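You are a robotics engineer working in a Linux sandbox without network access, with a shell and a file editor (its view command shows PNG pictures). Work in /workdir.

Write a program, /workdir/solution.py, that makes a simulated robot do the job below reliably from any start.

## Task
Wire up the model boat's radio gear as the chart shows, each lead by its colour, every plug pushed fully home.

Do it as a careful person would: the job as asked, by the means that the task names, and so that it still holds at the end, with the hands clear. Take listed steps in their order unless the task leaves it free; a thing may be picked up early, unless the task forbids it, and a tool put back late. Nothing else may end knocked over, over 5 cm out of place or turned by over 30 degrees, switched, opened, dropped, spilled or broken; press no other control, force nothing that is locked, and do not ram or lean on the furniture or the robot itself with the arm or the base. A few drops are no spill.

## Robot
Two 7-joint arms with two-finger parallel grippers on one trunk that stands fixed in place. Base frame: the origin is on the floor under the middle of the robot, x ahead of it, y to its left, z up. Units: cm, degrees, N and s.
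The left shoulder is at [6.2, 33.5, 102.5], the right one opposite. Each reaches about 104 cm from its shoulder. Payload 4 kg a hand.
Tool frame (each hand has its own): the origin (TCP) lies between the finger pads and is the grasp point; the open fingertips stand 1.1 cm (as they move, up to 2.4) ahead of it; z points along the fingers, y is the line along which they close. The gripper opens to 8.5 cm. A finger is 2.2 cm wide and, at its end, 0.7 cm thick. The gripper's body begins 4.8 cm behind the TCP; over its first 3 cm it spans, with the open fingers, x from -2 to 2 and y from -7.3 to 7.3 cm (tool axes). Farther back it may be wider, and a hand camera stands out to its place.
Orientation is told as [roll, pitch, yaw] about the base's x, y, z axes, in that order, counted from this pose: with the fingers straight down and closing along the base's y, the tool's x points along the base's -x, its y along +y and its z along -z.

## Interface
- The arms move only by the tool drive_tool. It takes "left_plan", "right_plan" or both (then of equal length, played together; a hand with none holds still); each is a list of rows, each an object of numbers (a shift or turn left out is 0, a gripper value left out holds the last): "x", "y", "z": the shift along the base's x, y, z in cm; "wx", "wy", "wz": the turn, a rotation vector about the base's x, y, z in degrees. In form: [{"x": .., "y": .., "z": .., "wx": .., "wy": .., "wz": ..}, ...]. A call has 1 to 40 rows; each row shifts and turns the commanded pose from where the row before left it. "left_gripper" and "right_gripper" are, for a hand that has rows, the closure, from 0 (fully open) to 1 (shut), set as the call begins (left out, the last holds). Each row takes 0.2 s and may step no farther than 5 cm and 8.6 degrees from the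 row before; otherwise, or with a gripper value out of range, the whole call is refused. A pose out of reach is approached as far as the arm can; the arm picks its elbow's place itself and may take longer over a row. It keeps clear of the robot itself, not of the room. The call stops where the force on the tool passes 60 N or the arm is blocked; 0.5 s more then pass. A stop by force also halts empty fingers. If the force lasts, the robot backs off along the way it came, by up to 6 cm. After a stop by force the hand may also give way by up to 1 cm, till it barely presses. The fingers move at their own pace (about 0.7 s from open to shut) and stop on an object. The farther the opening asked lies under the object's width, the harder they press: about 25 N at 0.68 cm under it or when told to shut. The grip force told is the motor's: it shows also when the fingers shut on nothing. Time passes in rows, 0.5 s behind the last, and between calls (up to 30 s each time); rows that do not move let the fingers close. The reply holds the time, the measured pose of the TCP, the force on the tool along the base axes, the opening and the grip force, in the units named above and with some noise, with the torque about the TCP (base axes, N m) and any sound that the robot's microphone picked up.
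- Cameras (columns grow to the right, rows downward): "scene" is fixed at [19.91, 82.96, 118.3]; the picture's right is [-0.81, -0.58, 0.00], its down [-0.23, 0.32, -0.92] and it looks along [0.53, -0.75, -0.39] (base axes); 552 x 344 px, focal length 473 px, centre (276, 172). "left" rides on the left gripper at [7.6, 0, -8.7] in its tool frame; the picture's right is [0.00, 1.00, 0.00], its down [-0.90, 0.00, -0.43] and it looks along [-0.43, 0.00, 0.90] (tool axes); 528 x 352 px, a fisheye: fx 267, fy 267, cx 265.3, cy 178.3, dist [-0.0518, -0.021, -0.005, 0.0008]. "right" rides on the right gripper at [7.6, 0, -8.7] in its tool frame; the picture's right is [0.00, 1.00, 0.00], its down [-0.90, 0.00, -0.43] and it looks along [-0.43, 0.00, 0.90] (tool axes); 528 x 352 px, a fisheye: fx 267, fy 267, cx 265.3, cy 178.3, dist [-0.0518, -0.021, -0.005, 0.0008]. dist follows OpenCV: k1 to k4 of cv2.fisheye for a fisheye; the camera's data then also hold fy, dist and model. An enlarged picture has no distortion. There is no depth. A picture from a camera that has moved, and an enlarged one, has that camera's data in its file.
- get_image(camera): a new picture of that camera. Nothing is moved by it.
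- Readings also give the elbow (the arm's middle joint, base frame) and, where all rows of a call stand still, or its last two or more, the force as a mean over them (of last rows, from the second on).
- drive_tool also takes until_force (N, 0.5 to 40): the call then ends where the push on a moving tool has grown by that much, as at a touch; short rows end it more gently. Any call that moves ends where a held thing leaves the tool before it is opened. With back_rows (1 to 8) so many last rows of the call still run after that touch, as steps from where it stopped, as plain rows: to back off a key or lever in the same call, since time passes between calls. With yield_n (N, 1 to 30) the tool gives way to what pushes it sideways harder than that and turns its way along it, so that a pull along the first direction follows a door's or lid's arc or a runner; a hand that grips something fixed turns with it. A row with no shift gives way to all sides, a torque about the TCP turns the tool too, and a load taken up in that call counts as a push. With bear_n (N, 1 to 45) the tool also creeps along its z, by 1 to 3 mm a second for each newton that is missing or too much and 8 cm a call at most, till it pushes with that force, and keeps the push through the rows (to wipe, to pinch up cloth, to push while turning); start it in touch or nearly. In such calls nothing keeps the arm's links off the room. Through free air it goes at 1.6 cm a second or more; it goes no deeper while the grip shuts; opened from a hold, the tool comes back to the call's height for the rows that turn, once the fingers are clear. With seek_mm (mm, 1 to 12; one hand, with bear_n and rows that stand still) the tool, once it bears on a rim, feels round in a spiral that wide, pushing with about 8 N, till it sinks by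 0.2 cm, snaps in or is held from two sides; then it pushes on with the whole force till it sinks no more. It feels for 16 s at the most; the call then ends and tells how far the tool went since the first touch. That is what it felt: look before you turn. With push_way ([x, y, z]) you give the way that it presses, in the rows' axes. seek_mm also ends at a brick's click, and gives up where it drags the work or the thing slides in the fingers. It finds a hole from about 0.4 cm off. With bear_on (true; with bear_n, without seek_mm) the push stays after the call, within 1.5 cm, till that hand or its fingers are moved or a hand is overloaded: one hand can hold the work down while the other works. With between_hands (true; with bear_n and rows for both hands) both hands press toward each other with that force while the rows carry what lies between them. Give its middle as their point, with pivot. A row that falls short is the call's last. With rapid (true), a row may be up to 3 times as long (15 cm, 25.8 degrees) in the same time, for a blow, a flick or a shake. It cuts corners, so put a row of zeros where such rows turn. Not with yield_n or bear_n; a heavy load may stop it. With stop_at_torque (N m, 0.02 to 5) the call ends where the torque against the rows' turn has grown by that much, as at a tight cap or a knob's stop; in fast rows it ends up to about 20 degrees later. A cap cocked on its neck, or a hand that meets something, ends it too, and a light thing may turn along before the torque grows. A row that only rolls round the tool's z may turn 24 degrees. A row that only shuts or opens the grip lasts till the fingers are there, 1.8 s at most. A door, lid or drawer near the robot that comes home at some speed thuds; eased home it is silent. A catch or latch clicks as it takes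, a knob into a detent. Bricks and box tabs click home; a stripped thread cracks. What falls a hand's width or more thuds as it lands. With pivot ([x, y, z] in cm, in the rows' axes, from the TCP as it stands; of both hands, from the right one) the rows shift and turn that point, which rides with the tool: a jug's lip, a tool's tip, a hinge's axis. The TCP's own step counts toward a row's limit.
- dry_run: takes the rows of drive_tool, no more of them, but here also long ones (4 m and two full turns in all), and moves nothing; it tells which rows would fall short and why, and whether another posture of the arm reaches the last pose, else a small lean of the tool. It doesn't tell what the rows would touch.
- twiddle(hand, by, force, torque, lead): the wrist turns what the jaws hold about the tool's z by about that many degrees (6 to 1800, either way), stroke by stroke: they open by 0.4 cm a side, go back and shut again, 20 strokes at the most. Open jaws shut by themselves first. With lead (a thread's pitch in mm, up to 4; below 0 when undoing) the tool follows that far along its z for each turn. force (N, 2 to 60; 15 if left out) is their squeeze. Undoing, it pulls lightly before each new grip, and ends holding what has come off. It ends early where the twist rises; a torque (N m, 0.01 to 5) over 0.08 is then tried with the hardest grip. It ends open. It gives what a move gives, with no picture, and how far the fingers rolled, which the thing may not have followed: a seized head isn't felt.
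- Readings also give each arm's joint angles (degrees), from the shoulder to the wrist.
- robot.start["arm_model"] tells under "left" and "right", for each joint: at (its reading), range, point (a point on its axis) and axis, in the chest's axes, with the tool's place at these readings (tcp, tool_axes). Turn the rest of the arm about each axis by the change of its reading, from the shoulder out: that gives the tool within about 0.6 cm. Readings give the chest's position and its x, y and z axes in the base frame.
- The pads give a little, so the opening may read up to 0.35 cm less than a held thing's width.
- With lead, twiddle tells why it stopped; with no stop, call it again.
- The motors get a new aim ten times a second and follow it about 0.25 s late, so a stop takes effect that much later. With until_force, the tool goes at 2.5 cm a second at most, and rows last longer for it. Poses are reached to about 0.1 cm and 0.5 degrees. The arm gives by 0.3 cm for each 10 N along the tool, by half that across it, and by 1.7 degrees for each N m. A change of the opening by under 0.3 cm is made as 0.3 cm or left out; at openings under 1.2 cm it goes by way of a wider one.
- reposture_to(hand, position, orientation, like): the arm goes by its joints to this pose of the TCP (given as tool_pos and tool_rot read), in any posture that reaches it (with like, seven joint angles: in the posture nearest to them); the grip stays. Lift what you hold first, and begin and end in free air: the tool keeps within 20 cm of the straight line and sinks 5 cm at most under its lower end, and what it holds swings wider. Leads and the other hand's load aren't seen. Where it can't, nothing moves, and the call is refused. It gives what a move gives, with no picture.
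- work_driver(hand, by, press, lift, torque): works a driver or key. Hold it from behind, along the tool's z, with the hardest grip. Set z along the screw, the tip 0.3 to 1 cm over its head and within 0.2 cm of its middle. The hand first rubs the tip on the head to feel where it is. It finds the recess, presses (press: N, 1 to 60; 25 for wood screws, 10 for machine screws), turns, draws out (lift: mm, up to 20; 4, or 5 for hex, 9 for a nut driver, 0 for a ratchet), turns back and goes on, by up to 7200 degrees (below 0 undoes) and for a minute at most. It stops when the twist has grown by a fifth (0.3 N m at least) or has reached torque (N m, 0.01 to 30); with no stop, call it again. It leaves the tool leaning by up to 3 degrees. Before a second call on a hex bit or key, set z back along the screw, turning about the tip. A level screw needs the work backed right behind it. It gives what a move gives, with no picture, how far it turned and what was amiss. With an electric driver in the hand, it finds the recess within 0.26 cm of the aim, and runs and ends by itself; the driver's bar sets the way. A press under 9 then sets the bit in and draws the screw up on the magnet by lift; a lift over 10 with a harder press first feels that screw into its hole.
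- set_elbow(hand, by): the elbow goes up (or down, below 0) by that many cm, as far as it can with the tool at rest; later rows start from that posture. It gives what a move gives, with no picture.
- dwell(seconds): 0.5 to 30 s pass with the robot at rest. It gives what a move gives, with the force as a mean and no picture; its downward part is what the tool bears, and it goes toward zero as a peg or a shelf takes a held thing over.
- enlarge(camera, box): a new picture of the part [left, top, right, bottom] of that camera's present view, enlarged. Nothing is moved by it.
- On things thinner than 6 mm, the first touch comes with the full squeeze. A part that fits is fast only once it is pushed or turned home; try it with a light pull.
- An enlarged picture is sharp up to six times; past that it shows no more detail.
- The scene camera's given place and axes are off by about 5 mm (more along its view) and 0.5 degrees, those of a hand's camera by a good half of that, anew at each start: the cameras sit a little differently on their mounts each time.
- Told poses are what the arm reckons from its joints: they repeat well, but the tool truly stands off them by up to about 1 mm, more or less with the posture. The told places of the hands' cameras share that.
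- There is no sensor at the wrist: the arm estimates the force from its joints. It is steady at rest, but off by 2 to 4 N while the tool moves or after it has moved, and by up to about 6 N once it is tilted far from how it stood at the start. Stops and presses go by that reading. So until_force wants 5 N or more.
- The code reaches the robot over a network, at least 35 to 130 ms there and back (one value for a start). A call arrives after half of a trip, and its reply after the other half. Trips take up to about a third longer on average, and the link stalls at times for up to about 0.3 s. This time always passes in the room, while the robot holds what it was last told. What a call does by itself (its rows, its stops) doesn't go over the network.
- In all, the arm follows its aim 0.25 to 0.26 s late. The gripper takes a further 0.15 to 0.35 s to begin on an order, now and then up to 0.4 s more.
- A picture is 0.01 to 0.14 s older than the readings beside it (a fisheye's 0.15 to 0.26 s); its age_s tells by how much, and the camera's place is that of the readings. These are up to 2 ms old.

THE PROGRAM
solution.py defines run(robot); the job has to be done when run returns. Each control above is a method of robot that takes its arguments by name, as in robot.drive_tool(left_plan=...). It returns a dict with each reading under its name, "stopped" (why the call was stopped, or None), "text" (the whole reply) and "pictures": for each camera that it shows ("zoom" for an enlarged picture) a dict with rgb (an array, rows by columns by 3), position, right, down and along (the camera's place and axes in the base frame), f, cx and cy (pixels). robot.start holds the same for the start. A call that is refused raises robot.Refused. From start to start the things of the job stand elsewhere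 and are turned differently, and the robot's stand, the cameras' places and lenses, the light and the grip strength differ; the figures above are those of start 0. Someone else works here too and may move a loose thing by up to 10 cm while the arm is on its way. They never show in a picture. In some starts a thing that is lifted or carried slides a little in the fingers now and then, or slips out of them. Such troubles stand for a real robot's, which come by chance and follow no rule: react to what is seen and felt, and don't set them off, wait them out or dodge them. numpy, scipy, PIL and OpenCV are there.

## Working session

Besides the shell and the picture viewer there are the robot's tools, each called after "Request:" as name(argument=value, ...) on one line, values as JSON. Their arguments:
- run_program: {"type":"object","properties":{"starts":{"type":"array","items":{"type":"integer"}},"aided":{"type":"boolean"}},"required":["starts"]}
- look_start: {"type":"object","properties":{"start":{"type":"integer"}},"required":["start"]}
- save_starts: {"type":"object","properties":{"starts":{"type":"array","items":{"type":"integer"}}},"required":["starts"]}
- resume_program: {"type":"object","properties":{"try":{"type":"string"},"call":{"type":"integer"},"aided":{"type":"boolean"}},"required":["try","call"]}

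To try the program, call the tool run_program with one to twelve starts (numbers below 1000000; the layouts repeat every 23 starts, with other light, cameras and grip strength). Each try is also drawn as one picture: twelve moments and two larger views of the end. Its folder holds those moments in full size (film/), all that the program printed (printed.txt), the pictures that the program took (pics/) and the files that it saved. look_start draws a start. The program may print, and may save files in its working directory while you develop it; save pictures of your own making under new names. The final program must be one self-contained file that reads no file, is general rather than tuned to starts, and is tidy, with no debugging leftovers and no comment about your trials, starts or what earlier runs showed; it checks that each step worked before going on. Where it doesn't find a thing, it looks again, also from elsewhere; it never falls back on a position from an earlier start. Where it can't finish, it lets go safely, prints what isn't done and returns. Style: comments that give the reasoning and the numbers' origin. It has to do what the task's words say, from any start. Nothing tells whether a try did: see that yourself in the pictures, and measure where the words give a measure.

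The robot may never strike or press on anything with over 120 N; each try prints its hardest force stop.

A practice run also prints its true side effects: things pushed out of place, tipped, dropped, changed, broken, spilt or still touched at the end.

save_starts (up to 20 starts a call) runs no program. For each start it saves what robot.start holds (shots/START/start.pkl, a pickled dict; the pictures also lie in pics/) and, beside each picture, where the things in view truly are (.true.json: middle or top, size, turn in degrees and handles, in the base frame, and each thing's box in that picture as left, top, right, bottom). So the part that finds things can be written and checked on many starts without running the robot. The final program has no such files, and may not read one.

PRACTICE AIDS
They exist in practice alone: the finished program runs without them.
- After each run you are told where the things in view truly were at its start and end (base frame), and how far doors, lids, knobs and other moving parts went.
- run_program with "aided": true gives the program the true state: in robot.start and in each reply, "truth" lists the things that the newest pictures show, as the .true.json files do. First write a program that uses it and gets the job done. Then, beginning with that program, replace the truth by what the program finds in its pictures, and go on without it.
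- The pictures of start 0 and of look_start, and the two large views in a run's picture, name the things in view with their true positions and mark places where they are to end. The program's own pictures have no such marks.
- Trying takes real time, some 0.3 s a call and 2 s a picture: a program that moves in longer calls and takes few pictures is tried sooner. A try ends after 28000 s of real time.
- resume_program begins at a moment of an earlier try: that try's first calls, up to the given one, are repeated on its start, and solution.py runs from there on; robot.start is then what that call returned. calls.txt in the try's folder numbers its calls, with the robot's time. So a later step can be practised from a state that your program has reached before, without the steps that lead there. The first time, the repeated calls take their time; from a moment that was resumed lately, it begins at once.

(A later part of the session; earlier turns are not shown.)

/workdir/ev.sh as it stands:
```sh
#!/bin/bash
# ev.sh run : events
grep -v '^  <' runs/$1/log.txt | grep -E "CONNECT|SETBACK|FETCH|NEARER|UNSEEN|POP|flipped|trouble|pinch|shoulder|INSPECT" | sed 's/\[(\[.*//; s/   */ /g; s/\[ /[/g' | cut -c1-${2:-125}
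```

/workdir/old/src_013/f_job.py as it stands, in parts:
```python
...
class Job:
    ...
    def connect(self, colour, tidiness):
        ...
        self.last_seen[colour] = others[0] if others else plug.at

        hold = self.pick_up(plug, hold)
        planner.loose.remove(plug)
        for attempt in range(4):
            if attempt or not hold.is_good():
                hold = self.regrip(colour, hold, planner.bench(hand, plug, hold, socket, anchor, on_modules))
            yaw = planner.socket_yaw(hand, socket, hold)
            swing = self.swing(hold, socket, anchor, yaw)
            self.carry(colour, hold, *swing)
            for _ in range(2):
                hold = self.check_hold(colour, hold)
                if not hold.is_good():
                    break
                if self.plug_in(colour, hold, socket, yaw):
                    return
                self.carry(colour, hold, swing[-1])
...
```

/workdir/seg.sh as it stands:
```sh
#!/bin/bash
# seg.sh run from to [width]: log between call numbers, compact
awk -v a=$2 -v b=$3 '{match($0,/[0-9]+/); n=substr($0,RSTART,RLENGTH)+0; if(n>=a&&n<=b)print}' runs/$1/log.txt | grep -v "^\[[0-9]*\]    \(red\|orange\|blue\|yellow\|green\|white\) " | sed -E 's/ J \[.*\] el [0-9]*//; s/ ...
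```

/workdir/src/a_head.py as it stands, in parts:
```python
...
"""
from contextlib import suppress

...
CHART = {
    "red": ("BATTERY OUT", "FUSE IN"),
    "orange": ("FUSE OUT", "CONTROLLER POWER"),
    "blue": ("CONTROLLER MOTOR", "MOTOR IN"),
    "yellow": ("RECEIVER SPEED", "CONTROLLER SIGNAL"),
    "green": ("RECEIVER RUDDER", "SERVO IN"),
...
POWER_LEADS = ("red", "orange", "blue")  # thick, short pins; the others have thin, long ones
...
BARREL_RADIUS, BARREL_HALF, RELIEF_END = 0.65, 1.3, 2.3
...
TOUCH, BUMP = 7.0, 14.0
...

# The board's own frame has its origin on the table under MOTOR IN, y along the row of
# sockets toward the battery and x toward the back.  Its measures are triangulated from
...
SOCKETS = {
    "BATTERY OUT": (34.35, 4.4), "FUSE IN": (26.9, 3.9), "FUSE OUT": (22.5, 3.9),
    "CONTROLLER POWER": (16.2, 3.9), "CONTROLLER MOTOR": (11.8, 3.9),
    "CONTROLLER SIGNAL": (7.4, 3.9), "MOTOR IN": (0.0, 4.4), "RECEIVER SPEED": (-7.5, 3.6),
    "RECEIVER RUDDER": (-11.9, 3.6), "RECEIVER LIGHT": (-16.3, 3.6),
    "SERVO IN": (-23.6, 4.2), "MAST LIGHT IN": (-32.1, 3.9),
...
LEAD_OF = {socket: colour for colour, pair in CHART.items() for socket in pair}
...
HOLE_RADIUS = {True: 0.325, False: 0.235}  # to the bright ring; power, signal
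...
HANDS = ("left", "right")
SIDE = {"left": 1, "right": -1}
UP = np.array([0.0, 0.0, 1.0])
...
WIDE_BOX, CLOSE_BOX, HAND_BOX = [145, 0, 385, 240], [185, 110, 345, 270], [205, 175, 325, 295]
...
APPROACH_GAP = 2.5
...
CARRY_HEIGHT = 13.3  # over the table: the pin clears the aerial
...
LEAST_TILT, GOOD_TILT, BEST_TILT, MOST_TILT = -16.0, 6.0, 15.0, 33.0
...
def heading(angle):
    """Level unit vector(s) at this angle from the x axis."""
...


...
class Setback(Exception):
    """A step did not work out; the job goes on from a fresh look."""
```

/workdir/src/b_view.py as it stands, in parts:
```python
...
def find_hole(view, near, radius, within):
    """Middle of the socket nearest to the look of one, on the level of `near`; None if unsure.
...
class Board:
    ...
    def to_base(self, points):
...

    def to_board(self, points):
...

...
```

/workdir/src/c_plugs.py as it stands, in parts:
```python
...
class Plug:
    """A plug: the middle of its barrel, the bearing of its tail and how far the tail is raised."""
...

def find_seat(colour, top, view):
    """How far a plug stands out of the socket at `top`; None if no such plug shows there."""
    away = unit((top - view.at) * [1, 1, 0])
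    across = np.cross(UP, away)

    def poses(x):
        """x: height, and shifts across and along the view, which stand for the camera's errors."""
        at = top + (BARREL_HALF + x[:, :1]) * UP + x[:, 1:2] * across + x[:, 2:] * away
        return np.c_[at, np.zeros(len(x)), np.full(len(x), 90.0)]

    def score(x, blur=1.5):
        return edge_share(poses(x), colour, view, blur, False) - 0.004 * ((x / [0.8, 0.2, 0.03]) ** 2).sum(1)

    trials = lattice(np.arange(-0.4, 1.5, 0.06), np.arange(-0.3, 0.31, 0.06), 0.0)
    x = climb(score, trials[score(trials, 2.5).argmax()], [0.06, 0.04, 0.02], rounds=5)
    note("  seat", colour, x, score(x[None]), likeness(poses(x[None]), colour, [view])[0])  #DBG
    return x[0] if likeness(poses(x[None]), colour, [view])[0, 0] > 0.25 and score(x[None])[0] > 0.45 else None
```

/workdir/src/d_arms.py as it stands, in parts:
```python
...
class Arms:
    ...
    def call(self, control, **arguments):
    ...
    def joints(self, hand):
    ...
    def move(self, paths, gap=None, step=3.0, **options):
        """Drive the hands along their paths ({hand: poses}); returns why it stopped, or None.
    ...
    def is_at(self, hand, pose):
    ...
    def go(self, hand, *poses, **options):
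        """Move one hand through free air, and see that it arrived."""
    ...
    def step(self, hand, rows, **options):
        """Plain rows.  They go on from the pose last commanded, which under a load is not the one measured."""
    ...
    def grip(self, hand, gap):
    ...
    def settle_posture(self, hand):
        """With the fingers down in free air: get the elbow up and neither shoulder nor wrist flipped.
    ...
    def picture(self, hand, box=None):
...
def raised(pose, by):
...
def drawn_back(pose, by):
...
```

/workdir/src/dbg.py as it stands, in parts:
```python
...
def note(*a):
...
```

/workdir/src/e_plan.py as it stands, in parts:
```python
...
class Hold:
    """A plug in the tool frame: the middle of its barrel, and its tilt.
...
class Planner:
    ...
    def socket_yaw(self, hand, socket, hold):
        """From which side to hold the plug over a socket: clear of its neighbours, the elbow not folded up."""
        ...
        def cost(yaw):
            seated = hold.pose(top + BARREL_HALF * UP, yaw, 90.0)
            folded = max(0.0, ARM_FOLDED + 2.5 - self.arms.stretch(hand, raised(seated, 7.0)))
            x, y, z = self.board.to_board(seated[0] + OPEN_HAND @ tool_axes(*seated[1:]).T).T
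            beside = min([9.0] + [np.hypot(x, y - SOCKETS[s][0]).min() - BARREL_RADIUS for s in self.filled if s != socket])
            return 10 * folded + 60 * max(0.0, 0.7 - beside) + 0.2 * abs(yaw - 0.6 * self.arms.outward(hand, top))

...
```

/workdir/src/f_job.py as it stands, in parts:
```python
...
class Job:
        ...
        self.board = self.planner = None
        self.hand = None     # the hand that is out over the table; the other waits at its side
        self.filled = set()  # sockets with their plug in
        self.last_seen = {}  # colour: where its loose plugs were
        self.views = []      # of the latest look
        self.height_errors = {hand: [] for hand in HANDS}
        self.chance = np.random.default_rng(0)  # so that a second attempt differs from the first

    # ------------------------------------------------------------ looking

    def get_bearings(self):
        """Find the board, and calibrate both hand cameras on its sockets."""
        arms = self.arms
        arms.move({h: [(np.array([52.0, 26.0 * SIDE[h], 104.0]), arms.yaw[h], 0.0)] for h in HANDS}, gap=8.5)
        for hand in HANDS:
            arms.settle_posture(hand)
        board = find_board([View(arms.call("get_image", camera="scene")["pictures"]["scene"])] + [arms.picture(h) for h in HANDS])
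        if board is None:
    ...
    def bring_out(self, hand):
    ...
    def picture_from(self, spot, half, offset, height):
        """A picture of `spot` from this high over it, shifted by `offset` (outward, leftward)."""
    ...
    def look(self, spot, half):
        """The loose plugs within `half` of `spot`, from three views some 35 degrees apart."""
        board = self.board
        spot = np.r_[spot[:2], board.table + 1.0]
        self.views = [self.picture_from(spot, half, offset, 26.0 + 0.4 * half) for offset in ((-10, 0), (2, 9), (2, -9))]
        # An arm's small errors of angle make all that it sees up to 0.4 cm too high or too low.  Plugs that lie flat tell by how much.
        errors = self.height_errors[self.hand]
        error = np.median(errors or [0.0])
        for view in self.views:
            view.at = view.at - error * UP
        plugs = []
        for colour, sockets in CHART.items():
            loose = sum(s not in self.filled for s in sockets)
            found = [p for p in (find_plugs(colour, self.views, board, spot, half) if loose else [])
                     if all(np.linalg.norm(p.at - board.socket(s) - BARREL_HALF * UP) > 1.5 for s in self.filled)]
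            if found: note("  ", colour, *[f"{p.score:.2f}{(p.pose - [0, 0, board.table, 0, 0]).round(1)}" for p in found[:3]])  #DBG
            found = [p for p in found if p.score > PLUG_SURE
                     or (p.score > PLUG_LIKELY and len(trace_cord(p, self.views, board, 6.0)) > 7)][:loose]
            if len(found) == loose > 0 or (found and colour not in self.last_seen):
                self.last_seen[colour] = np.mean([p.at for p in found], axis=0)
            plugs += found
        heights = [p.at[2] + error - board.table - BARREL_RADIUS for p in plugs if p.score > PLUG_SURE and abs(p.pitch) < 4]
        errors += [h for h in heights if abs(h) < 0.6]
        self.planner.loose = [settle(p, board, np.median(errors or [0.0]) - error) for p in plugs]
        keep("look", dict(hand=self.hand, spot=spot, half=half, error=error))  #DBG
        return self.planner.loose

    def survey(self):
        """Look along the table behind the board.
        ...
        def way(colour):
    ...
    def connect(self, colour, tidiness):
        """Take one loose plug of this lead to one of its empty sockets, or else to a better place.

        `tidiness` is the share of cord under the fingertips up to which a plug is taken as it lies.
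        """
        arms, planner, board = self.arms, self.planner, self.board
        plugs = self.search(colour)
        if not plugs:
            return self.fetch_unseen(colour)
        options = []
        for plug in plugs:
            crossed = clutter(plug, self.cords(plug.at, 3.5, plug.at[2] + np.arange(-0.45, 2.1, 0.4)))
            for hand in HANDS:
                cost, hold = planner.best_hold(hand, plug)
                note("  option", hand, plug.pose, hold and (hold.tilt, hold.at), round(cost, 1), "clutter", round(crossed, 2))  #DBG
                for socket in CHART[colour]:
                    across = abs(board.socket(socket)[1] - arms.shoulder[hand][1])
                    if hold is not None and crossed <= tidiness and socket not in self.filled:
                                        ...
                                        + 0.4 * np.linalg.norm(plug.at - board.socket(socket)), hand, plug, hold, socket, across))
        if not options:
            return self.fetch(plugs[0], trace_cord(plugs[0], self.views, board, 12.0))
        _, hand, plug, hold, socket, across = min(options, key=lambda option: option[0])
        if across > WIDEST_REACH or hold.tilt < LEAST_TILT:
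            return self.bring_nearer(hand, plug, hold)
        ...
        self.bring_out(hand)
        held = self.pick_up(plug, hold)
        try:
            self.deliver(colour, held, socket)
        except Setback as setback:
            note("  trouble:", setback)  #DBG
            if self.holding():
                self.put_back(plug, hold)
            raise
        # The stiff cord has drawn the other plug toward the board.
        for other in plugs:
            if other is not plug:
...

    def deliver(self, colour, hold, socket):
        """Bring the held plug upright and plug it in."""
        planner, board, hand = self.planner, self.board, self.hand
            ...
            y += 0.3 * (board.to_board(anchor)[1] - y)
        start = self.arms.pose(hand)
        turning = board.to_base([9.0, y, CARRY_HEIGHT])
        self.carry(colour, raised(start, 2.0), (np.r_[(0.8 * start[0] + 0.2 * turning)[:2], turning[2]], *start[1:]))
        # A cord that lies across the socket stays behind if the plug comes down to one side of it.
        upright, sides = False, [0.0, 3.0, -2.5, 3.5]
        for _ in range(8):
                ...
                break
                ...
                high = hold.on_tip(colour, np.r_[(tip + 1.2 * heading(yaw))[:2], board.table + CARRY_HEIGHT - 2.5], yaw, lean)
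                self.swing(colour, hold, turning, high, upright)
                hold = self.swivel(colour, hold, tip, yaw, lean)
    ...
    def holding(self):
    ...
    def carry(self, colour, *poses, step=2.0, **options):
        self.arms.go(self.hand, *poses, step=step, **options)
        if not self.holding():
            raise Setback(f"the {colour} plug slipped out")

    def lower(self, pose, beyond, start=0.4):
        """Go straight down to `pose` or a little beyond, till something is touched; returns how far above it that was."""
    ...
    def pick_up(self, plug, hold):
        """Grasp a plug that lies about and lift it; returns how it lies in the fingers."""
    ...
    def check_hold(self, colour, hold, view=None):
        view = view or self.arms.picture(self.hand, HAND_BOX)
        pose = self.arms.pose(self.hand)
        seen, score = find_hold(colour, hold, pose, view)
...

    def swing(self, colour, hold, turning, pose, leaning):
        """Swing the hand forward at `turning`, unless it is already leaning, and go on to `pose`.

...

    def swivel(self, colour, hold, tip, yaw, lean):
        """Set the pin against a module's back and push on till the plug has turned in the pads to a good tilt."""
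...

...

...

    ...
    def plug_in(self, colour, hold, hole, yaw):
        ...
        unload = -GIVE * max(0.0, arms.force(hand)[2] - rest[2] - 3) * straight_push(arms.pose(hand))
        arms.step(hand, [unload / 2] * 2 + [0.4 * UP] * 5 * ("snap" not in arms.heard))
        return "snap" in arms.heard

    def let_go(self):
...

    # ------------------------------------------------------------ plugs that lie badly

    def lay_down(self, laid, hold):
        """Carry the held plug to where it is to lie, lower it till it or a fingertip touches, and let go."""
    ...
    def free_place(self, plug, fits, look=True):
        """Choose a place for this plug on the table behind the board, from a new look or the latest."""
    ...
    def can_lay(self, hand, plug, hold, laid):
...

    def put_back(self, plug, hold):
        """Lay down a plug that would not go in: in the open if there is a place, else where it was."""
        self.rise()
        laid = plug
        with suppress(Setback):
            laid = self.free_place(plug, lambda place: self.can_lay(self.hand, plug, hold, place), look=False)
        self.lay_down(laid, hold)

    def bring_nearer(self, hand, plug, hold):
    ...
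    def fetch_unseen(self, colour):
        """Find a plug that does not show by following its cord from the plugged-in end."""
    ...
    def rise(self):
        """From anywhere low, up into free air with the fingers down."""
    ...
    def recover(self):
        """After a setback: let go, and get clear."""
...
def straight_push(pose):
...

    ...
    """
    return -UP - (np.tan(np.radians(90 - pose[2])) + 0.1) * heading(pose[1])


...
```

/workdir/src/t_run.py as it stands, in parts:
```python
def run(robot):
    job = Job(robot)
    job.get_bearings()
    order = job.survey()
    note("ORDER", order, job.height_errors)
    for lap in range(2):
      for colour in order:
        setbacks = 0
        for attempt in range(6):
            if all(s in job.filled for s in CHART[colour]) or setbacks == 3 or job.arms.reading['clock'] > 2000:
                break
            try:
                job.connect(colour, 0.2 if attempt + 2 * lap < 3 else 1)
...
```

Request:
run_program(starts=[0,3,8,14,5,6], aided=true)

```text
start 0: the program ran to its end; ended at 502 s after 276 calls; force stops 0; side effects: none; picture: runs/015_start0/film.png
truly, at the start (base frame, cm): red lead middle [84.5, 35.9, 74.2]; red plug middle [75.3, 37.2, 74.6], turned -81.0 degrees; red plug middle [76.2, 31.7, 74.6], turned -81.0 degrees; orange lead middle [81.6, 45.1, 74.2]; orange plug middle [72.5, 47.4, 74.6], turned -87.0 degrees; orange plug middle [72.8, 41.8, 74.6], turned -87.0 degrees; blue lead middle [85.1, 23.4, 74.2]; blue plug middle [76.0, 26.9, 74.6], turned -75.0 degrees; blue plug middle [77.4, 21.6, 74.6], turned -75.0 degrees; yellow lead middle [87.5, -5.6, 74.2]; yellow plug middle [79.5, -2.0, 74.6], turned -63.0 degrees; yellow plug middle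 [82.0, -6.9, 74.6], turned -63.0 degrees; green lead middle [82.8, -16.4, 74.2]; green plug middle [73.2, -16.1, 74.6], turned -75.0 degrees; green plug middle [74.7, -21.4, 74.6], turned -75.0 degrees; white lead middle [84.9, 12.0, 74.2]
truly, at the end (base frame, cm): red lead middle [63.5, 44.8, 81.7]; red plug middle [60.8, 37.8, 79.1], turned -100.0 degrees; red plug middle [60.8, 45.2, 79.5], turned -48.0 degrees; orange lead middle [81.6, 45.1, 74.2]; orange plug middle [72.5, 47.4, 74.6], turned -87.0 degrees; orange plug middle [72.8, 41.8, 74.6], turned -87.0 degrees; blue lead middle [60.1, 13.3, 81.6]; blue plug middle [60.8, 22.8, 79.1], turned -76.0 degrees; blue plug middle [60.8, 11.0, 79.5], turned 37.0 degrees; yellow lead middle [87.5, -5.6, 74.2]; yellow plug middle [79.5, -1.9, 74.7], turned -63.0 degrees; yellow plug middle [82.0, -6.9, 74.6], turned -63.0 degrees; green lead middle [68.6, -11.0, 78.2]; green plug middle [60.8, -12.6, 79.3], turned -74.0 degrees; green plug middle [74.8, -21.1, 74.7], turned 16.0 degrees; white lead middle [84.9, 12.0, 74.2]
5 502 560

start 3: the program ran to its end; ended at 484 s after 245 calls; force stops 0; side effects: none; picture: runs/015_start3/film.png
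truly, at the start (base frame, cm): red lead middle [87.3, 19.4, 74.3]; red plug middle [79.0, 20.9, 74.6], turned -81.0 degrees; red plug middle [79.8, 15.4, 74.6], turned -81.0 degrees; orange lead middle [86.4, 29.2, 74.2]; orange plug middle [80.8, 36.7, 74.6], turned -126.0 degrees; orange plug middle [77.5, 32.2, 74.6], turned -126.0 degrees; blue lead middle [82.3, 5.8, 74.2]; blue plug middle [74.5, 11.0, 74.6], turned -106.0 degrees; blue plug middle [72.9, 5.7, 74.6], turned -106.0 degrees; yellow lead middle [82.2, -12.3, 74.2]; yellow plug middle [72.7, -13.9, 74.6], turned -64.0 degrees; yellow plug middle [75.2, -18.9, 74.6], turned -64.0 degrees; green lead middle [81.5, -25.1, 74.2]; green plug middle [72.0, -23.5, 74.6], turned -83.0 degrees; green plug middle [72.7, -29.0, 74.6], turned -83.0 degrees; white lead middle [81.3, -2.7, 74.2]
truly, at the end (base frame, cm): red lead middle [87.3, 19.4, 74.3]; red plug middle [79.0, 20.9, 74.6], turned -81.0 degrees; red plug middle [79.8, 15.4, 74.6], turned -81.0 degrees; orange lead middle [86.4, 29.2, 74.2]; orange plug middle [80.8, 36.7, 74.6], turned -126.0 degrees; orange plug middle [77.5, 32.2, 74.6], turned -126.0 degrees; blue lead middle [68.2, 12.8, 77.8]; blue plug middle [60.8, 12.8, 79.1], turned -97.0 degrees; blue plug middle [78.8, 5.2, 74.7], turned -147.0 degrees; yellow lead middle [82.2, -12.3, 74.2]; yellow plug middle [72.7, -13.9, 74.6], turned -64.0 degrees; yellow plug middle [75.2, -18.8, 74.7], turned -64.0 degrees; green lead middle [64.2, -15.3, 80.7]; green plug middle [60.8, -22.6, 79.3], turned -87.0 degrees; green plug middle [60.8, -10.8, 78.7], turned -14.0 degrees; white lead middle [81.3, -2.7, 74.2]
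3 484 538

start 8: the program ran to its end; ended at 493 s after 257 calls; force stops 0; side effects: none; picture: runs/015_start8/film.png
truly, at the start (base frame, cm): red lead middle [84.4, 28.0, 74.3]; red plug middle [76.7, 28.2, 74.6], turned -86.0 degrees; red plug middle [77.1, 22.8, 74.6], turned -85.0 degrees; orange lead middle [84.9, 30.8, 74.3]; orange plug middle [79.0, 38.0, 74.6], turned -123.0 degrees; orange plug middle [75.9, 33.3, 74.7], turned -123.0 degrees; blue lead middle [85.2, 13.8, 74.2]; blue plug middle [78.6, 17.5, 74.6], turned -119.0 degrees; blue plug middle [75.9, 12.6, 74.6], turned -119.0 degrees; yellow lead middle [91.4, -4.8, 78.2]; yellow plug middle [84.8, 0.1, 74.6], turned -101.0 degrees; yellow plug middle [83.8, -5.3, 74.6], turned -101.0 degrees; green lead middle [84.1, -20.3, 74.2]; green plug middle [74.6, -20.6, 74.6], turned -72.0 degrees; green plug middle [76.3, -25.9, 74.6], turned -72.0 degrees; white lead middle [84.4, -5.4, 74.2]
truly, at the end (base frame, cm): red lead middle [84.4, 28.0, 74.3]; red plug middle [76.7, 28.2, 74.6], turned -86.0 degrees; red plug middle [77.1, 22.8, 74.7], turned -85.0 degrees; orange lead middle [84.9, 30.8, 74.3]; orange plug middle [79.0, 38.0, 74.6], turned -123.0 degrees; orange plug middle [75.9, 33.3, 74.7], turned -123.0 degrees; blue lead middle [65.1, 12.6, 82.1]; blue plug middle [60.8, 6.0, 79.5], turned 120.0 degrees; blue plug middle [60.8, 17.8, 79.1], turned -97.0 degrees; yellow lead middle [63.3, 7.9, 81.1]; yellow plug middle [60.8, 13.4, 78.9], turned -113.0 degrees; yellow plug middle [60.8, -1.4, 78.7], turned -84.0 degrees; green lead middle [84.1, -20.3, 74.2]; green plug middle [74.6, -20.6, 74.6], turned -72.0 degrees; green plug middle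 [76.3, -25.9, 74.6], turned -72.0 degrees; white lead middle [84.2, -5.1, 74.2]
4 493 556

start 14: the program ran to its end; ended at 495 s after 259 calls; force stops 0; side effects: none; picture: runs/015_start14/film.png
truly, at the start (base frame, cm): red lead middle [84.5, 28.9, 74.2]; red plug middle [75.3, 26.8, 74.6], turned -60.0 degrees; red plug middle [78.1, 22.0, 74.6], turned -60.0 degrees; orange lead middle [87.6, 39.2, 74.2]; orange plug middle [79.3, 43.3, 74.6], turned -99.0 degrees; orange plug middle [78.4, 37.9, 74.6], turned -99.0 degrees; blue lead middle [81.3, 12.7, 74.2]; blue plug middle [72.2, 14.8, 74.6], turned -86.0 degrees; blue plug middle [72.6, 9.2, 74.6], turned -86.0 degrees; yellow lead middle [83.9, -17.8, 74.3]; yellow plug middle [77.1, -11.2, 74.6], turned -116.0 degrees; yellow plug middle [74.4, -16.2, 74.6], turned -115.0 degrees; green lead middle [84.1, -22.4, 74.3]; green plug middle [74.7, -20.8, 74.6], turned -86.0 degrees; green plug middle [75.4, -26.3, 74.6], turned -83.0 degrees; white lead middle [84.8, -3.8, 74.2]
truly, at the end (base frame, cm): red lead middle [84.5, 28.9, 74.2]; red plug middle [75.3, 26.8, 74.6], turned -60.0 degrees; red plug middle [78.1, 22.0, 74.6], turned -60.0 degrees; orange lead middle [87.6, 39.2, 74.2]; orange plug middle [79.3, 43.3, 74.6], turned -99.0 degrees; orange plug middle [78.4, 37.9, 74.6], turned -99.0 degrees; blue lead middle [65.1, 13.6, 82.8]; blue plug middle [60.8, 17.8, 79.1], turned -87.0 degrees; blue plug middle [60.7, 6.0, 79.6], turned -8.0 degrees; yellow lead middle [84.5, -11.4, 74.7]; yellow plug middle [77.7, -9.7, 74.7], turned 56.0 degrees; yellow plug middle [74.3, -10.7, 74.8], turned 96.0 degrees; green lead middle [64.3, -11.4, 81.4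]; green plug middle [60.8, -17.6, 79.3], turned -76.0 degrees; green plug middle [60.8, -5.8, 78.7], turned -27.0 degrees; white lead middle [84.8, -3.8, 74.2]
4 494 522

start 5: the program ran to its end; ended at 503 s after 285 calls; force stops 0; side effects: none; picture: runs/015_start5/film.png
truly, at the start (base frame, cm): red lead middle [82.4, 23.7, 74.2]; red plug middle [73.1, 22.6, 74.6], turned -66.0 degrees; red plug middle [75.3, 17.5, 74.6], turned -66.0 degrees; orange lead middle [84.4, 29.1, 74.4]; orange plug middle [76.4, 34.0, 74.6], turned -104.0 degrees; orange plug middle [75.1, 28.6, 74.6], turned -104.0 degrees; blue lead middle [84.1, 7.6, 74.2]; blue plug middle [74.7, 6.7, 74.6], turned -67.0 degrees; blue plug middle [76.9, 1.6, 74.6], turned -67.0 degrees; yellow lead middle [90.3, -21.7, 74.2]; yellow plug middle [86.5, -17.2, 74.6], turned -98.0 degrees; yellow plug middle [85.8, -22.7, 74.6], turned -98.0 degrees; green lead middle [82.7, -42.8, 74.2]; green plug middle [76.0, -36.0, 74.6], turned -118.0 degrees; green plug middle [73.3, -40.9, 74.6], turned -118.0 degrees; white lead middle [85.7, -10.4, 74.2]
truly, at the end (base frame, cm): red lead middle [62.1, 30.6, 81.5]; red plug middle [60.8, 22.8, 79.1], turned -80.0 degrees; red plug middle [60.7, 30.1, 79.5], turned -26.0 degrees; orange lead middle [84.5, 30.0, 74.2]; orange plug middle [76.4, 34.0, 74.7], turned -104.0 degrees; orange plug middle [75.1, 28.8, 74.7], turned -94.0 degrees; blue lead middle [65.4, 3.4, 83.5]; blue plug middle [60.8, 7.8, 79.1], turned -101.0 degrees; blue plug middle [60.7, -4.0, 79.5], turned -80.0 degrees; yellow lead middle [90.3, -21.7, 74.2]; yellow plug middle [86.5, -17.2, 74.6], turned -98.0 degrees; yellow plug middle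 [85.8, -22.7, 74.6], turned -98.0 degrees; green lead middle [82.7, -42.8, 74.2]; green plug middle [76.0, -36.0, 74.6], turned -118.0 degrees; green plug middle [73.3, -40.9, 74.6], turned -118.0 degrees; white lead middle [85.7, -10.4, 74.2]
4 503 558

start 6: the program ran to its end; ended at 479 s after 244 calls; force stops 0; side effects: none; picture: runs/015_start6/film.png
truly, at the start (base frame, cm): red lead middle [82.6, 17.3, 74.4]; red plug middle [73.3, 16.1, 74.6], turned -66.0 degrees; red plug middle [75.6, 11.0, 74.6], turned -65.0 degrees; orange lead middle [80.4, 24.5, 74.2]; orange plug middle [73.6, 30.9, 74.6], turned -116.0 degrees; orange plug middle [71.2, 25.9, 74.6], turned -116.0 degrees; blue lead middle [86.5, -1.8, 74.2]; blue plug middle [77.9, -0.6, 74.6], turned -81.0 degrees; blue plug middle [78.8, -6.1, 74.6], turned -81.0 degrees; yellow lead middle [91.4, -15.0, 77.5]; yellow plug middle [83.5, -15.8, 74.6], turned -72.0 degrees; yellow plug middle [85.2, -21.1, 74.6], turned -72.0 degrees; green lead middle [84.9, -31.2, 74.2]; green plug middle [75.8, -28.1, 74.6], turned -92.0 degrees; green plug middle [75.7, -33.7, 74.6], turned -92.0 degrees; white lead middle [80.5, -18.7, 74.2]
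truly, at the end (base frame, cm): red lead middle [82.6, 17.3, 74.4]; red plug middle [73.3, 16.1, 74.6], turned -66.0 degrees; red plug middle [75.6, 11.0, 74.6], turned -65.0 degrees; orange lead middle [80.4, 24.5, 74.2]; orange plug middle [73.6, 30.9, 74.6], turned -116.0 degrees; orange plug middle [71.2, 25.9, 74.6], turned -116.0 degrees; blue lead middle [86.5, -1.8, 74.2]; blue plug middle [77.9, -0.6, 74.6], turned -81.0 degrees; blue plug middle [78.8, -6.1, 74.6], turned -81.0 degrees; yellow lead middle [69.6, -13.7, 78.4]; yellow plug middle [60.8, -16.4, 78.7], turned -78.0 degrees; yellow plug middle [81.1, -19.0, 74.7], turned 77.0 degrees; green lead middle [57.4, -24.4, 81.0]; green plug middle [60.8, -20.8, 78.7], turned 144.0 degrees; green plug middle [60.8, -32.6, 79.3], turned -77.0 degrees; white lead middle [80.6, -18.4, 74.2]
3 479 526
```

```bash
cd /workdir; R="015_start0 015_start3 015_start8 015_start14 015_start5 015_start6"; python3 v/ins.py $R; for r in $R; do grep ORDER runs/$r/log.txt | sed 's/np.float64//g; s/(\(-\?0\...\)[0-9]*)/\1/g' | cut -c1-200; ./ev.sh $r 100 | grep -v CONNECT; done; grep -h " hole " runs/015_*/log.txt | sed -E 's/.*hole //; s/ +/ /g; s/F.*//' | paste - - -
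```

```text
89 blu l | p89 z-0.32 x-0.04 |p S!p88 z-1.06 x-0.04 F6,-2,16
141 blu l | p88 z-0.21 x0.01 |s p89 z-0.55 x-0.06 F2,-3,1 |p S!p88 z-1.03 x-0.02 F5,-1,18
187 red l | p89 z-0.41 x0.05 |p S!p89 z-1.06 x0.07 F6,-1,17
224 red l | p90 z-0.27 x-0.04 |p S!p88 z-1.04 x-0.02 F6,-3,14
270 gre r | p89 z-0.90 x0.02 |p S!p89 z-1.49 x0.03 F8,0,16

89 gre r | p89 z-0.34 x0.06 |p p89 z-1.09 x0.07 F9,6,16 |p S!p88 z-1.51 x0.09 F10,5,17
144 gre r | p89 z-0.31 x0.04 |p p90 z-1.06 x0.07 F9,3,17 |p p88 z-1.09 x0.08 F9,3,18 |p S!p88 z-1.50 x-0.02 F2,1,22
192 blu l | p89 z-0.05 x0.06 |s p89 z-0.59 x0.00 F1,-1,-0 |p S!p87 z-1.04 x0.03 F6,0,18

89 blu l | p89 z-0.35 x-0.03 |p S!p88 z-1.06 x-0.01 F6,3,16
123 blu l | p89 z-0.40 x0.06 |p S!p89 z-1.06 x0.06 F7,3,14
195 yel r | p88 z-0.91 x0.02 |p p89 z-1.09 x0.04 F10,-4,17 |p S!p88 z-1.47 x0.02 F9,-3,18
249 yel r | p88 z-0.32 x0.02 |p p88 z-1.04 x-0.07 F9,-3,16 |p p87 z-1.09 x-0.07 F4,-4,22 |p S!p90 z-1.53 x-0.20 F2,-2,22

90 blu l | p89 z-0.07 x0.07 |s p88 z-0.58 x-0.01 F-1,-0,5 |p S!p88 z-1.07 x0.03 F0,-0,18
171 blu l | p89 z-0.15 x-0.12 |s p88 z-0.60 x-0.14 F-0,-0,5 |p p87 z-0.70 x-0.11 F3,0,21 |p S!p86 z-1.06 x-0.10 F5,-0,16
219 gre r | p88 z-0.63 x0.03 |p S!p89 z-1.47 x0.01 F14,3,10
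253 gre r | p88 z-0.49 x0.02 |p S!p88 z-1.48 x-0.03 F11,2,11

90 red l | p89 z-0.30 x0.09 |p S!p90 z-1.05 x0.08 F4,3,16
146 red l | p90 z-0.28 x-0.01 |p S!p86 z-1.05 x-0.07 F7,3,14
191 blu l | p89 z-0.22 x0.04 |p S!p90 z-1.05 x0.03 F10,1,12
279 blu l | p89 z-0.33 x-0.07 |p S!p87 z-1.04 x-0.05 F1,3,15

88 gre r | p88 z-0.43 x0.05 |p p89 z-1.11 x0.05 F9,3,18 |p S!p88 z-1.48 x0.04 F8,1,18
143 gre r | p89 z-0.35 x0.04 |p p88 z-1.06 x-0.03 F2,0,20 |p p87 z-1.09 x0.02 F6,2,18 |p S!p90 z-1.56 x-0.13 F-1,-0,22
212 yel r | p88 z-0.34 x0.06 |p S!p89 z-1.47 x0.02 F9,1,13
[48] ORDER ['blue', 'red', 'green', 'yellow', 'orange', 'white'] {'left': [0.21, 0.26, 0.27, 0.17, 0.16, 0.33, 0.18, 0.30, 0.27, 0.26], 'right': []}
[49] ORDER ['green', 'blue', 'red', 'yellow', 'orange', 'white'] {'left': [0.35, 0.40, 0.33, 0.30, 0.37, 0.42], 'right': [-0.22, -0.12]}
[101] FETCH green [71.56 -27.8 74.63 91.7 0. ] 18
[107] pinch right [71.15 -24.36 74.52 279.13 0. ] 10 [-0.38 0. 2.15] to [79.76 -28.53 74.63 162.6 0.
[204] FETCH blue [69.85 3.79 74.63 84.34 0. ] 21
[210] pinch left [71.29 15.49 74.41 270.15 0. ] 0 [-0.4 0. 2.01] to [79.68 6.87 74.63 162.6 0. ]
[230] FETCH blue [71.69 3.86 74.63 419.91 0. ] 21
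[236] pinch left [72.58 10.47 74.49 296.09 0. ] 0 [-0.42 0. 1.93] to [79.68 6.87 74.63 162.6 0. ]
[48] ORDER ['blue', 'yellow', 'green', 'orange', 'red', 'white'] {'left': [0.17, 0.12, 0.11, 0.19, 0.22, 0.31], 'right': [-0.27, -0.31, -0.06]}
[140] NEARER yellow right [83.94 -5.32 74.67 349.66 0. ] -24 to [76.8 -11.32 74.67 349.66 0. ]
[207] FETCH yellow [83.12 0.16 74.67 176.9 0. ] 21
[213] pinch right [76.83 -1.27 75.44 50.3 0. ] -20 [-0.54 0. 1.14] to [81.3 -3.46 74.67 204.48 0. ]
[48] ORDER ['blue', 'green', 'red', 'white', 'orange', 'yellow'] {'left': [0.27, 0.27, 0.28, 0.21, 0.16, 0.16, 0.23, 0.24], 'right': [-0.40, -0.41, -0.25]}
[102] FETCH blue [70.03 6.03 74.62 81.38 0. ] 21
[108] pinch left [71.94 18.3 74.42 268.35 0. ] 0 [-0.41 0. 1.99] to [79.83 11.78 74.62 162.56 0. ]
[128] FETCH blue [71.9 4.98 74.62 99.99 0. ] 21
[134] pinch left [70.63 11.31 74.41 275.03 0. ] 0 [-0.4 0.7 2. ] to [79.83 11.78 74.62 162.56 0. ]
[48] ORDER ['red', 'blue', 'yellow', 'green', 'white', 'orange'] {'left': [0.25, 0.22, 0.24, 0.27, 0.09, 0.40, 0.22, 0.25, 0.26, 0.21, 0.25, 0.25], 'right': [-0.17]}
[209] FETCH blue [70.11 -6.4 74.58 85.47 0. ] 21
[215] pinch left [72.08 6.37 74.21 266.48 0. ] 0 [-0.36 0. 2.16] to [79.81 1.62 74.58 162.35 0. ]
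[245] SETBACK something is in the fingers' way
[48] ORDER ['green', 'yellow', 'red', 'white', 'blue', 'orange'] {'left': [0.20, 0.39], 'right': [-0.23, -0.12, -0.14, -0.13, -0.35, -0.26, -0.30, -0.32]}
[100] FETCH green [71.77 -27.53 74.81 156.92 6.57] 21
[106] pinch right [67.75 -25.48 75.91 330.03 0. ] 10 [-0.44 0. 1.9 ] to [79.72 -26.65 74.67 -162.53 
[156] FETCH yellow [83.78 -15.8 74.67 17.93 0. ] 21
[162] pinch right [87.15 -15.11 74.59 12.31 0. ] -20 [-0.32 0. 2.11] to [72.24 -11.79 74.67 17.93 0.
[229] FETCH yellow [83.69 -21.67 74.67 168.86 0. ] 21
[235] pinch right [80.25 -21.31 74.5 354.54 0. ] -10 [-0.36 0. 2.08] to [81.23 -18.55 74.67 174.38 0
[-0.08 0.02 0. ] low -0.09 [-0.49 0.06 1.85] 	None low -0.24 [-0.5 0.06 1.54] 	None low -0.02 [-0.5 0.06 1.53] 
[-0.12 0.07 0. ] low -0.02 [-0.5 0.06 1.51] 	[-0.11 -0.01 0. ] low -0.05 [-0.45 0.05 1.87] 	[-0.17 -0.08 0. ] low -0.23 [-0.34 0.03 1.96] 
[0.14 0.03 0. ] low -0.05 [-0.56 0.04 2.03] 	[-0.14 0.06 0. ] low -0.02 [-0.48 0.06 1.9 ] 	[-0.18 0.09 0. ] low -0.11 [-0.63 0.07 1.72] 
[ 0.14 -0.01 0. ] low 0.02 [-0.64 0.06 2.11] 	[0.19 0.12 0. ] low 0.13 [-0.6 0.07 2.39] 	[ 0.17 -0.02 0. ] low 0.15 [-0.62 0.03 2.21] 
[0.19 0.14 0. ] low 0.18 [-0.62 0.03 2.45] 	[-0.02 -0.08 0. ] low 0.06 [-0.59 0.05 2.1 ] 	[-0.02 -0.05 0. ] low 0.15 [-0.53 -0.01 2.05] 
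None low -0.01 [-0.42 -0.03 2.26] 	None low 0.01 [-0.41 -0.01 2.28] 	[-0.07 -0.14 0. ] low -0.01 [-0.43 -0. 2.28] 
[0.05 0.04 0. ] low 0.11 [-0.48 -0.01 2.13] 	[-0.01 0.05 0. ] low -0.03 [-0.77 -0.01 2.21] 	[0.1 0.03 0. ] low 0.07 [-0.51 0.04 2.08] 
[0.11 0.1 0. ] low 0.1 [-0.48 0.05 2.31] 	[0.11 0.11 0. ] low 0.08 [-0.62 0.04 2.11] 	[-0.08 -0. 0. ] low -0.02 [-0.5 0.04 1.98] 
[-0.19 0.04 0. ] low -0.08 [-0.51 0.05 1.69] 	[0.12 0.12 0. ] low -0.26 [-0.6 0.1 2.06] 	[ 0.08 -0. 0. ] low -0.21 [-0.49 0.08 2.23] 
```

```bash
cd /workdir; grep -n "hole None" runs/015_*/log.txt | cut -c1-50; ./seg.sh 015_start5 230 252 130 | grep -v "^ <"; python3 pv.py 5 260 015_start0 $(grep "hole None" runs/015_start0/log.txt | sed -E 's/\[([0-9]+)\].*/\1/') 015_start5 $(grep "hole None" runs/015_start5/log.txt | sed -E 's/\[([0-9]+)\].*/\1/') 240
```

```text
runs/015_start0/log.txt:130:[119]   hole None low 
runs/015_start0/log.txt:140:[128]   hole None low 
runs/015_start5/log.txt:136:[124]   hole None low 
runs/015_start5/log.txt:146:[133]   hole None low 
[236] option left [69.8 -0.17 74.58 86.58 0. ] (14,array([-0.38,-1.25,2.14])) 18.8 clutter 0.17
[236] option right [69.8 -0.17 74.58 86.58 0. ] (-4,array([-0.44,-1.25,1.83])) 25.6 clutter 0.17
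[236] CONNECT blue MOTOR IN left [69.8 -0.17 74.58 86.58 0. ] 14 [([60.8,7.8,79.1],-102.0,0),([69.8,-0.2,74.7],-3.0,90)]
[239] close 0.9 [0.01 -0.15 0. -0.47 -0. ]
[245] touch 1.32
[245] SETBACK something is in the fingers' way
```

View /workdir/v/a.png

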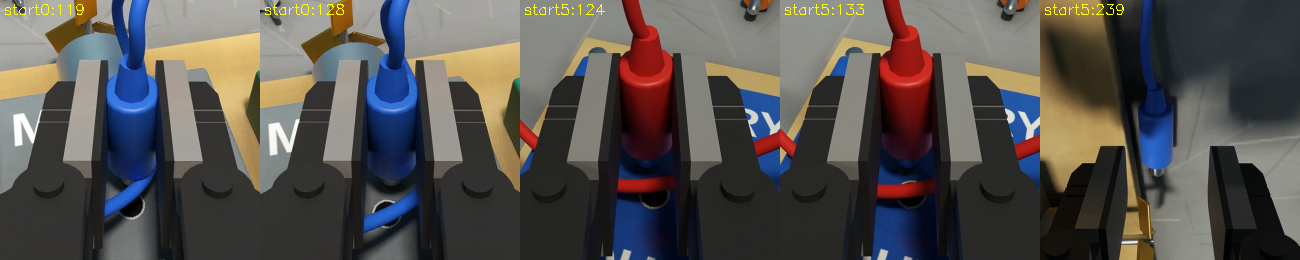

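```bash
cd /workdir; cat > sub.py <<'E'
def sub(f, *pairs):
    s=open(f).read()
    for a,b in pairs:
        assert s.count(a)==1,(f,a,s.count(a))
        s=s.replace(a,b)
    open(f,'w').write(s)
def cut(f,a,b,new):
    s=open(f).read(); i=s.index(a); j=s.index(b,i) if b else len(s); open(f,'w').write(s[:i]+new+s[j:])
E
python3 - <<'E'
from sub import *
J='src/f_job.py'
sub(J,('return -UP - (np.tan(np.radians(90 - pose[2])) + 0.1) * heading(pose[1])','return -UP - 0.7 * np.tan(np.radians(90 - pose[2])) * heading(pose[1])'),
 ('[0.0, 3.0, -2.5, 3.5]','[0.0, -2.5, 3.0, -3.5]'),
 ('''    def deliver(self, colour, hold, socket):
        """Bring the held plug upright and plug it in."""''','''    def deliver(self, colour, hold, socket, upright=False):
        """Bring the held plug upright, unless it is already, and plug it in."""'''),
 ('''        start = self.arms.pose(hand)
        turning = board.to_base([9.0, y, CARRY_HEIGHT])
        self.carry(colour, raised(start, 2.0), (np.r_[(0.8 * start[0] + 0.2 * turning)[:2], turning[2]], *start[1:]))
''','''        start, turning = self.arms.pose(hand), board.to_base([9.0, y, CARRY_HEIGHT])
        self.carry(colour, raised(start, 2.0), (np.r_[(0.8 * start[0] + 0.2 * turning)[:2], turning[2]], *start[1:]))
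'''),
 ("        upright, sides = False, [0.0","        sides = [0.0"),
 ('''        arms.step(hand, [unload / 2] * 2 + [0.4 * UP] * 5 * ("snap" not in arms.heard))
        return "snap" in arms.heard
''','''        arms.step(hand, [unload / 2] * 2)
        home = "snap" in arms.heard
        if not home:
            self.pull_out()
        return home

    def pull_out(self):
        """Draw the held plug out of its socket; returns whether it had been latched."""
        heard, self.arms.heard = self.arms.heard, set()
        self.arms.step(self.hand, [0.4 * UP] * 6)
        popped, self.arms.heard = "pop" in self.arms.heard, heard
        return popped
'''),
 ('''        if not plugs:
            return self.fetch_unseen(colour)
''','''        stuck = [s for s in CHART[colour] for p in plugs if p.pitch > 65 and np.linalg.norm((p.at - board.socket(s))[:2]) < 0.8]
        if stuck:
            return self.replug(stuck[0])
        if not plugs:
            return self.fetch_unseen(colour)
'''),
 ('''        held = self.pick_up(plug, hold)
        try:
            self.deliver(colour, held, socket)
        except Setback as setback:
            note("  trouble:", setback)  #DBG
            if self.holding():
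                self.put_back(plug, hold)
            raise
''','''        with self.putting_back(plug, hold):
            self.deliver(colour, self.pick_up(plug, hold), socket)
'''),
 ('''    def put_back(self, plug, hold):
        """Lay down a plug that would not go in: in the open if there is a place, else where it was."""
        self.rise()
        laid = plug
        with suppress(Setback):
            laid = self.free_place(plug, lambda place: self.can_lay(self.hand, plug, hold, place), look=False)
        self.lay_down(laid, hold)
''','''    @contextmanager
    def putting_back(self, plug, hold):
        """After a setback, lay down the plug if it is still held: in the open if there is a place, else as `plug`."""
        try:
            yield
        except Setback as setback:
            note("  trouble:", setback)  #DBG
            if self.holding():
                self.rise()
                laid = plug
                with suppress(Setback):
                    laid = self.free_place(plug, lambda place: self.can_lay(self.hand, plug, hold, place), look=False)
                self.lay_down(laid, hold)
            raise
'''),
 ('''    # ------------------------------------------------------------ plugs that lie badly
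''','''    # ------------------------------------------------------------ plugs that have come loose

    def empty_sockets(self):
        """Those sockets that should be filled, but whose hole shows from above."""
        empty = set()
        for y in (30.0, 13.0, -8.0, -25.0)[::SIDE[self.hand]]:
            near = [s for s in self.filled if abs(SOCKETS[s][0] - y) < 9]
            if near:
                view = self.picture_from(self.board.to_base([0.0, y, 4.0]), 11.0, (2, 0), 28.0)
                empty |= {s for s in near if find_hole(view, self.board.socket(s), HOLE_RADIUS[LEAD_OF[s] in POWER_LEADS], 0.3) is not None}
        note("INSPECT", empty)  #DBG
        return empty

    def mend(self, colour):
        """A plug was heard to unlatch during work on this lead: find out which."""
        self.arms.heard.discard("pop")
        empty = self.empty_sockets()
        self.filled -= empty
        if not empty:  # it still stands in its socket
            middle = np.mean([SOCKETS[s][0] for s in CHART[colour]])
            for socket in sorted(self.filled, key=lambda s: (LEAD_OF[s] != colour, abs(SOCKETS[s][0] - middle)))[:4]:
                if not self.replug(socket):
                    break

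    def replug(self, socket):
        """Take the plug that stands in this socket out and put it in afresh; returns whether it had been latched."""
        arms, board, colour = self.arms, self.board, LEAD_OF[socket]
        top = board.socket(socket)
        note("REPLUG", socket)  #DBG
        self.bring_out("left" if top[1] > 0 else "right")
        hand, laid = self.hand, Plug(colour, [*board.to_base([14.0, SOCKETS[socket][0], BARREL_RADIUS]), 90.0, 0.0])
        hold = self.planner.hold(laid, BEST_TILT)
        pose = hold.pose(top + (BARREL_HALF + 0.25) * UP, self.planner.socket_yaw(hand, socket, hold), 90.0)
        self.swing(hold, board.to_base([6.0, SOCKETS[socket][0], CARRY_HEIGHT + 8]), raised(drawn_back(pose, 3.0), 9.0), False)
        arms.go(hand, drawn_back(pose, 3.0), pose, gap=APPROACH_GAP, step=0.5, until_force=BUMP)
        arms.grip(hand, 0.0)
        if not self.holding():
            raise Setback(f"the fingers did not close on the plug in {socket}")
        self.filled.discard(socket)
        latched = self.pull_out()
        with self.putting_back(laid, Hold(hold.at, 0.0)):
            self.deliver(colour, hold, socket, upright=True)
        return latched

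    # ------------------------------------------------------------ plugs that lie badly
'''),
)
cut(J,'    def swing(self','    def swivel(self','''    def swing(self, hold, turning, pose, leaning):
        """Swing the hand forward at `turning`, unless it is already leaning, and go on to `pose`.

        The wrist goes through its stretched position on the way.  It does so without flipping
        if the hand swings in the arm's own plane, with the elbow up.
        """
        arms, hand = self.arms, self.hand
        outward = arms.outward(hand, turning)
        for _ in range(3):
            if not leaning:
                arms.go(hand, hold.pose(turning, outward, 8 + hold.tilt), step=2.0)
                arms.settle_posture(hand)
                arms.call("set_elbow", hand=hand, by=30)
            if arms.pose(hand)[2] < 55:
                arms.move({hand: [hold.pose(turning - 2 * heading(outward), outward, 60 + hold.tilt)]}, step=2.0)
            arms.move({hand: [pose]}, step=2.0)
            if arms.is_at(hand, pose) and abs(arms.pose(hand)[2] - pose[2]) < 3 and abs(arms.joints(hand)[4]) < 145:
                return
            note("  flipped", arms.joints(hand))  #DBG
            leaning = False
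        raise Setback(f"the {hand} wrist does not come round")

''')
s=open(J).read()
s=s.replace("self.swing(colour, hold,","self.swing(hold,")
s=s.replace('''        view = view or self.arms.picture(self.hand, HAND_BOX)
''','''        if not self.holding():
            raise Setback(f"the {colour} plug slipped out")
        view = view or self.arms.picture(self.hand, HAND_BOX)
''')
s=s.replace('''    # ------------------------------------------------------------ looking
''','''    def missing(self, colour):
        return [s for s in CHART[colour] if s not in self.filled]

    def attempt(self, step, *arguments):
        """Try a step.  After a setback, let go and get clear."""
        try:
            step(*arguments)
        except Setback as setback:
            print("setback:", setback)
            note("SETBACK", setback)  #DBG
            with suppress(Setback):
                self.recover()

    def wire(self):
        """Lead by lead, since half a lead lies in the others' way; then see that all are still in."""
        for _ in range(3):
            if self.planner is None:
                self.attempt(self.get_bearings)
        if self.planner is None:
            return
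        order = self.survey()
        note("ORDER", order)  #DBG
        for lap in range(LAPS):
            for colour in order:
                for attempt in range(ATTEMPTS):
                    if self.missing(colour) and self.arms.reading["clock"] < PATIENCE:
                        self.attempt(self.connect, colour, 0.2 if attempt + 2 * lap < 4 else 1.0)
                        if "pop" in self.arms.heard:
                            note("POP")  #DBG
                            self.attempt(self.mend, colour)
            self.filled -= self.empty_sockets()
            if len(self.filled) == len(SOCKETS):
                return

    # ------------------------------------------------------------ looking
''',1)
s=s.replace("loose = sum(s not in self.filled for s in sockets)","loose = len(self.missing(colour))").replace("for colour, sockets in CHART.items():\n            loose","for colour in CHART:\n            loose")
open(J,'w').write(s)
cut('src/c_plugs.py','\n\ndef find_seat',None,'')
sub('src/a_head.py',('import suppress','import contextmanager, suppress'),('''# The board's own frame''','''# Before giving up: rounds over all leads, attempts at a lead in each, seconds in all.
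LAPS, ATTEMPTS, PATIENCE = 3, 8, 2600.0

# The board's own frame'''))
sub('src/e_plan.py',('x, y, z = self.board.to_board(seated','x, y, _ = self.board.to_board(seated'))
open('src/t_run.py','w').write('''

def run(robot):
    job = Job(robot)
    job.attempt(job.wire)
    if job.planner is not None:
        job.attempt(job.park, HANDS)
    for colour in CHART:
        for socket in job.missing(colour):
            print(f"not done: the {colour} lead is not plugged into {socket}")
    print(len(job.filled), round(_time.time() - _T0))  #DBG
''')
E
sed -i 's/CONNECT|SETBACK/CONNECT|REPLUG|SETBACK/' ev.sh; ./build.sh src/t_run.py; python3 v/names.py; tail -5 src/c_plugs.py
```

```text
unused local yaw in truth_hold
unused top set() unused methods set()

    trials = lattice(np.arange(-1.2, 1.21, 0.08), np.arange(-0.24, 0.25, 0.08), 0.0, hold.tilt + np.arange(-30, 31, 3.0))
    x = climb(score, trials[score(trials, 2.5).argmax()], [0.08, 0.04, 0.03, 3.0])
    at = in_tool(x[None])[0]
    return Hold(at - (at - CAMERA_AT) * x[2] / (at - CAMERA_AT)[2], x[3]), shown(x[None], 1.5)[0]
```

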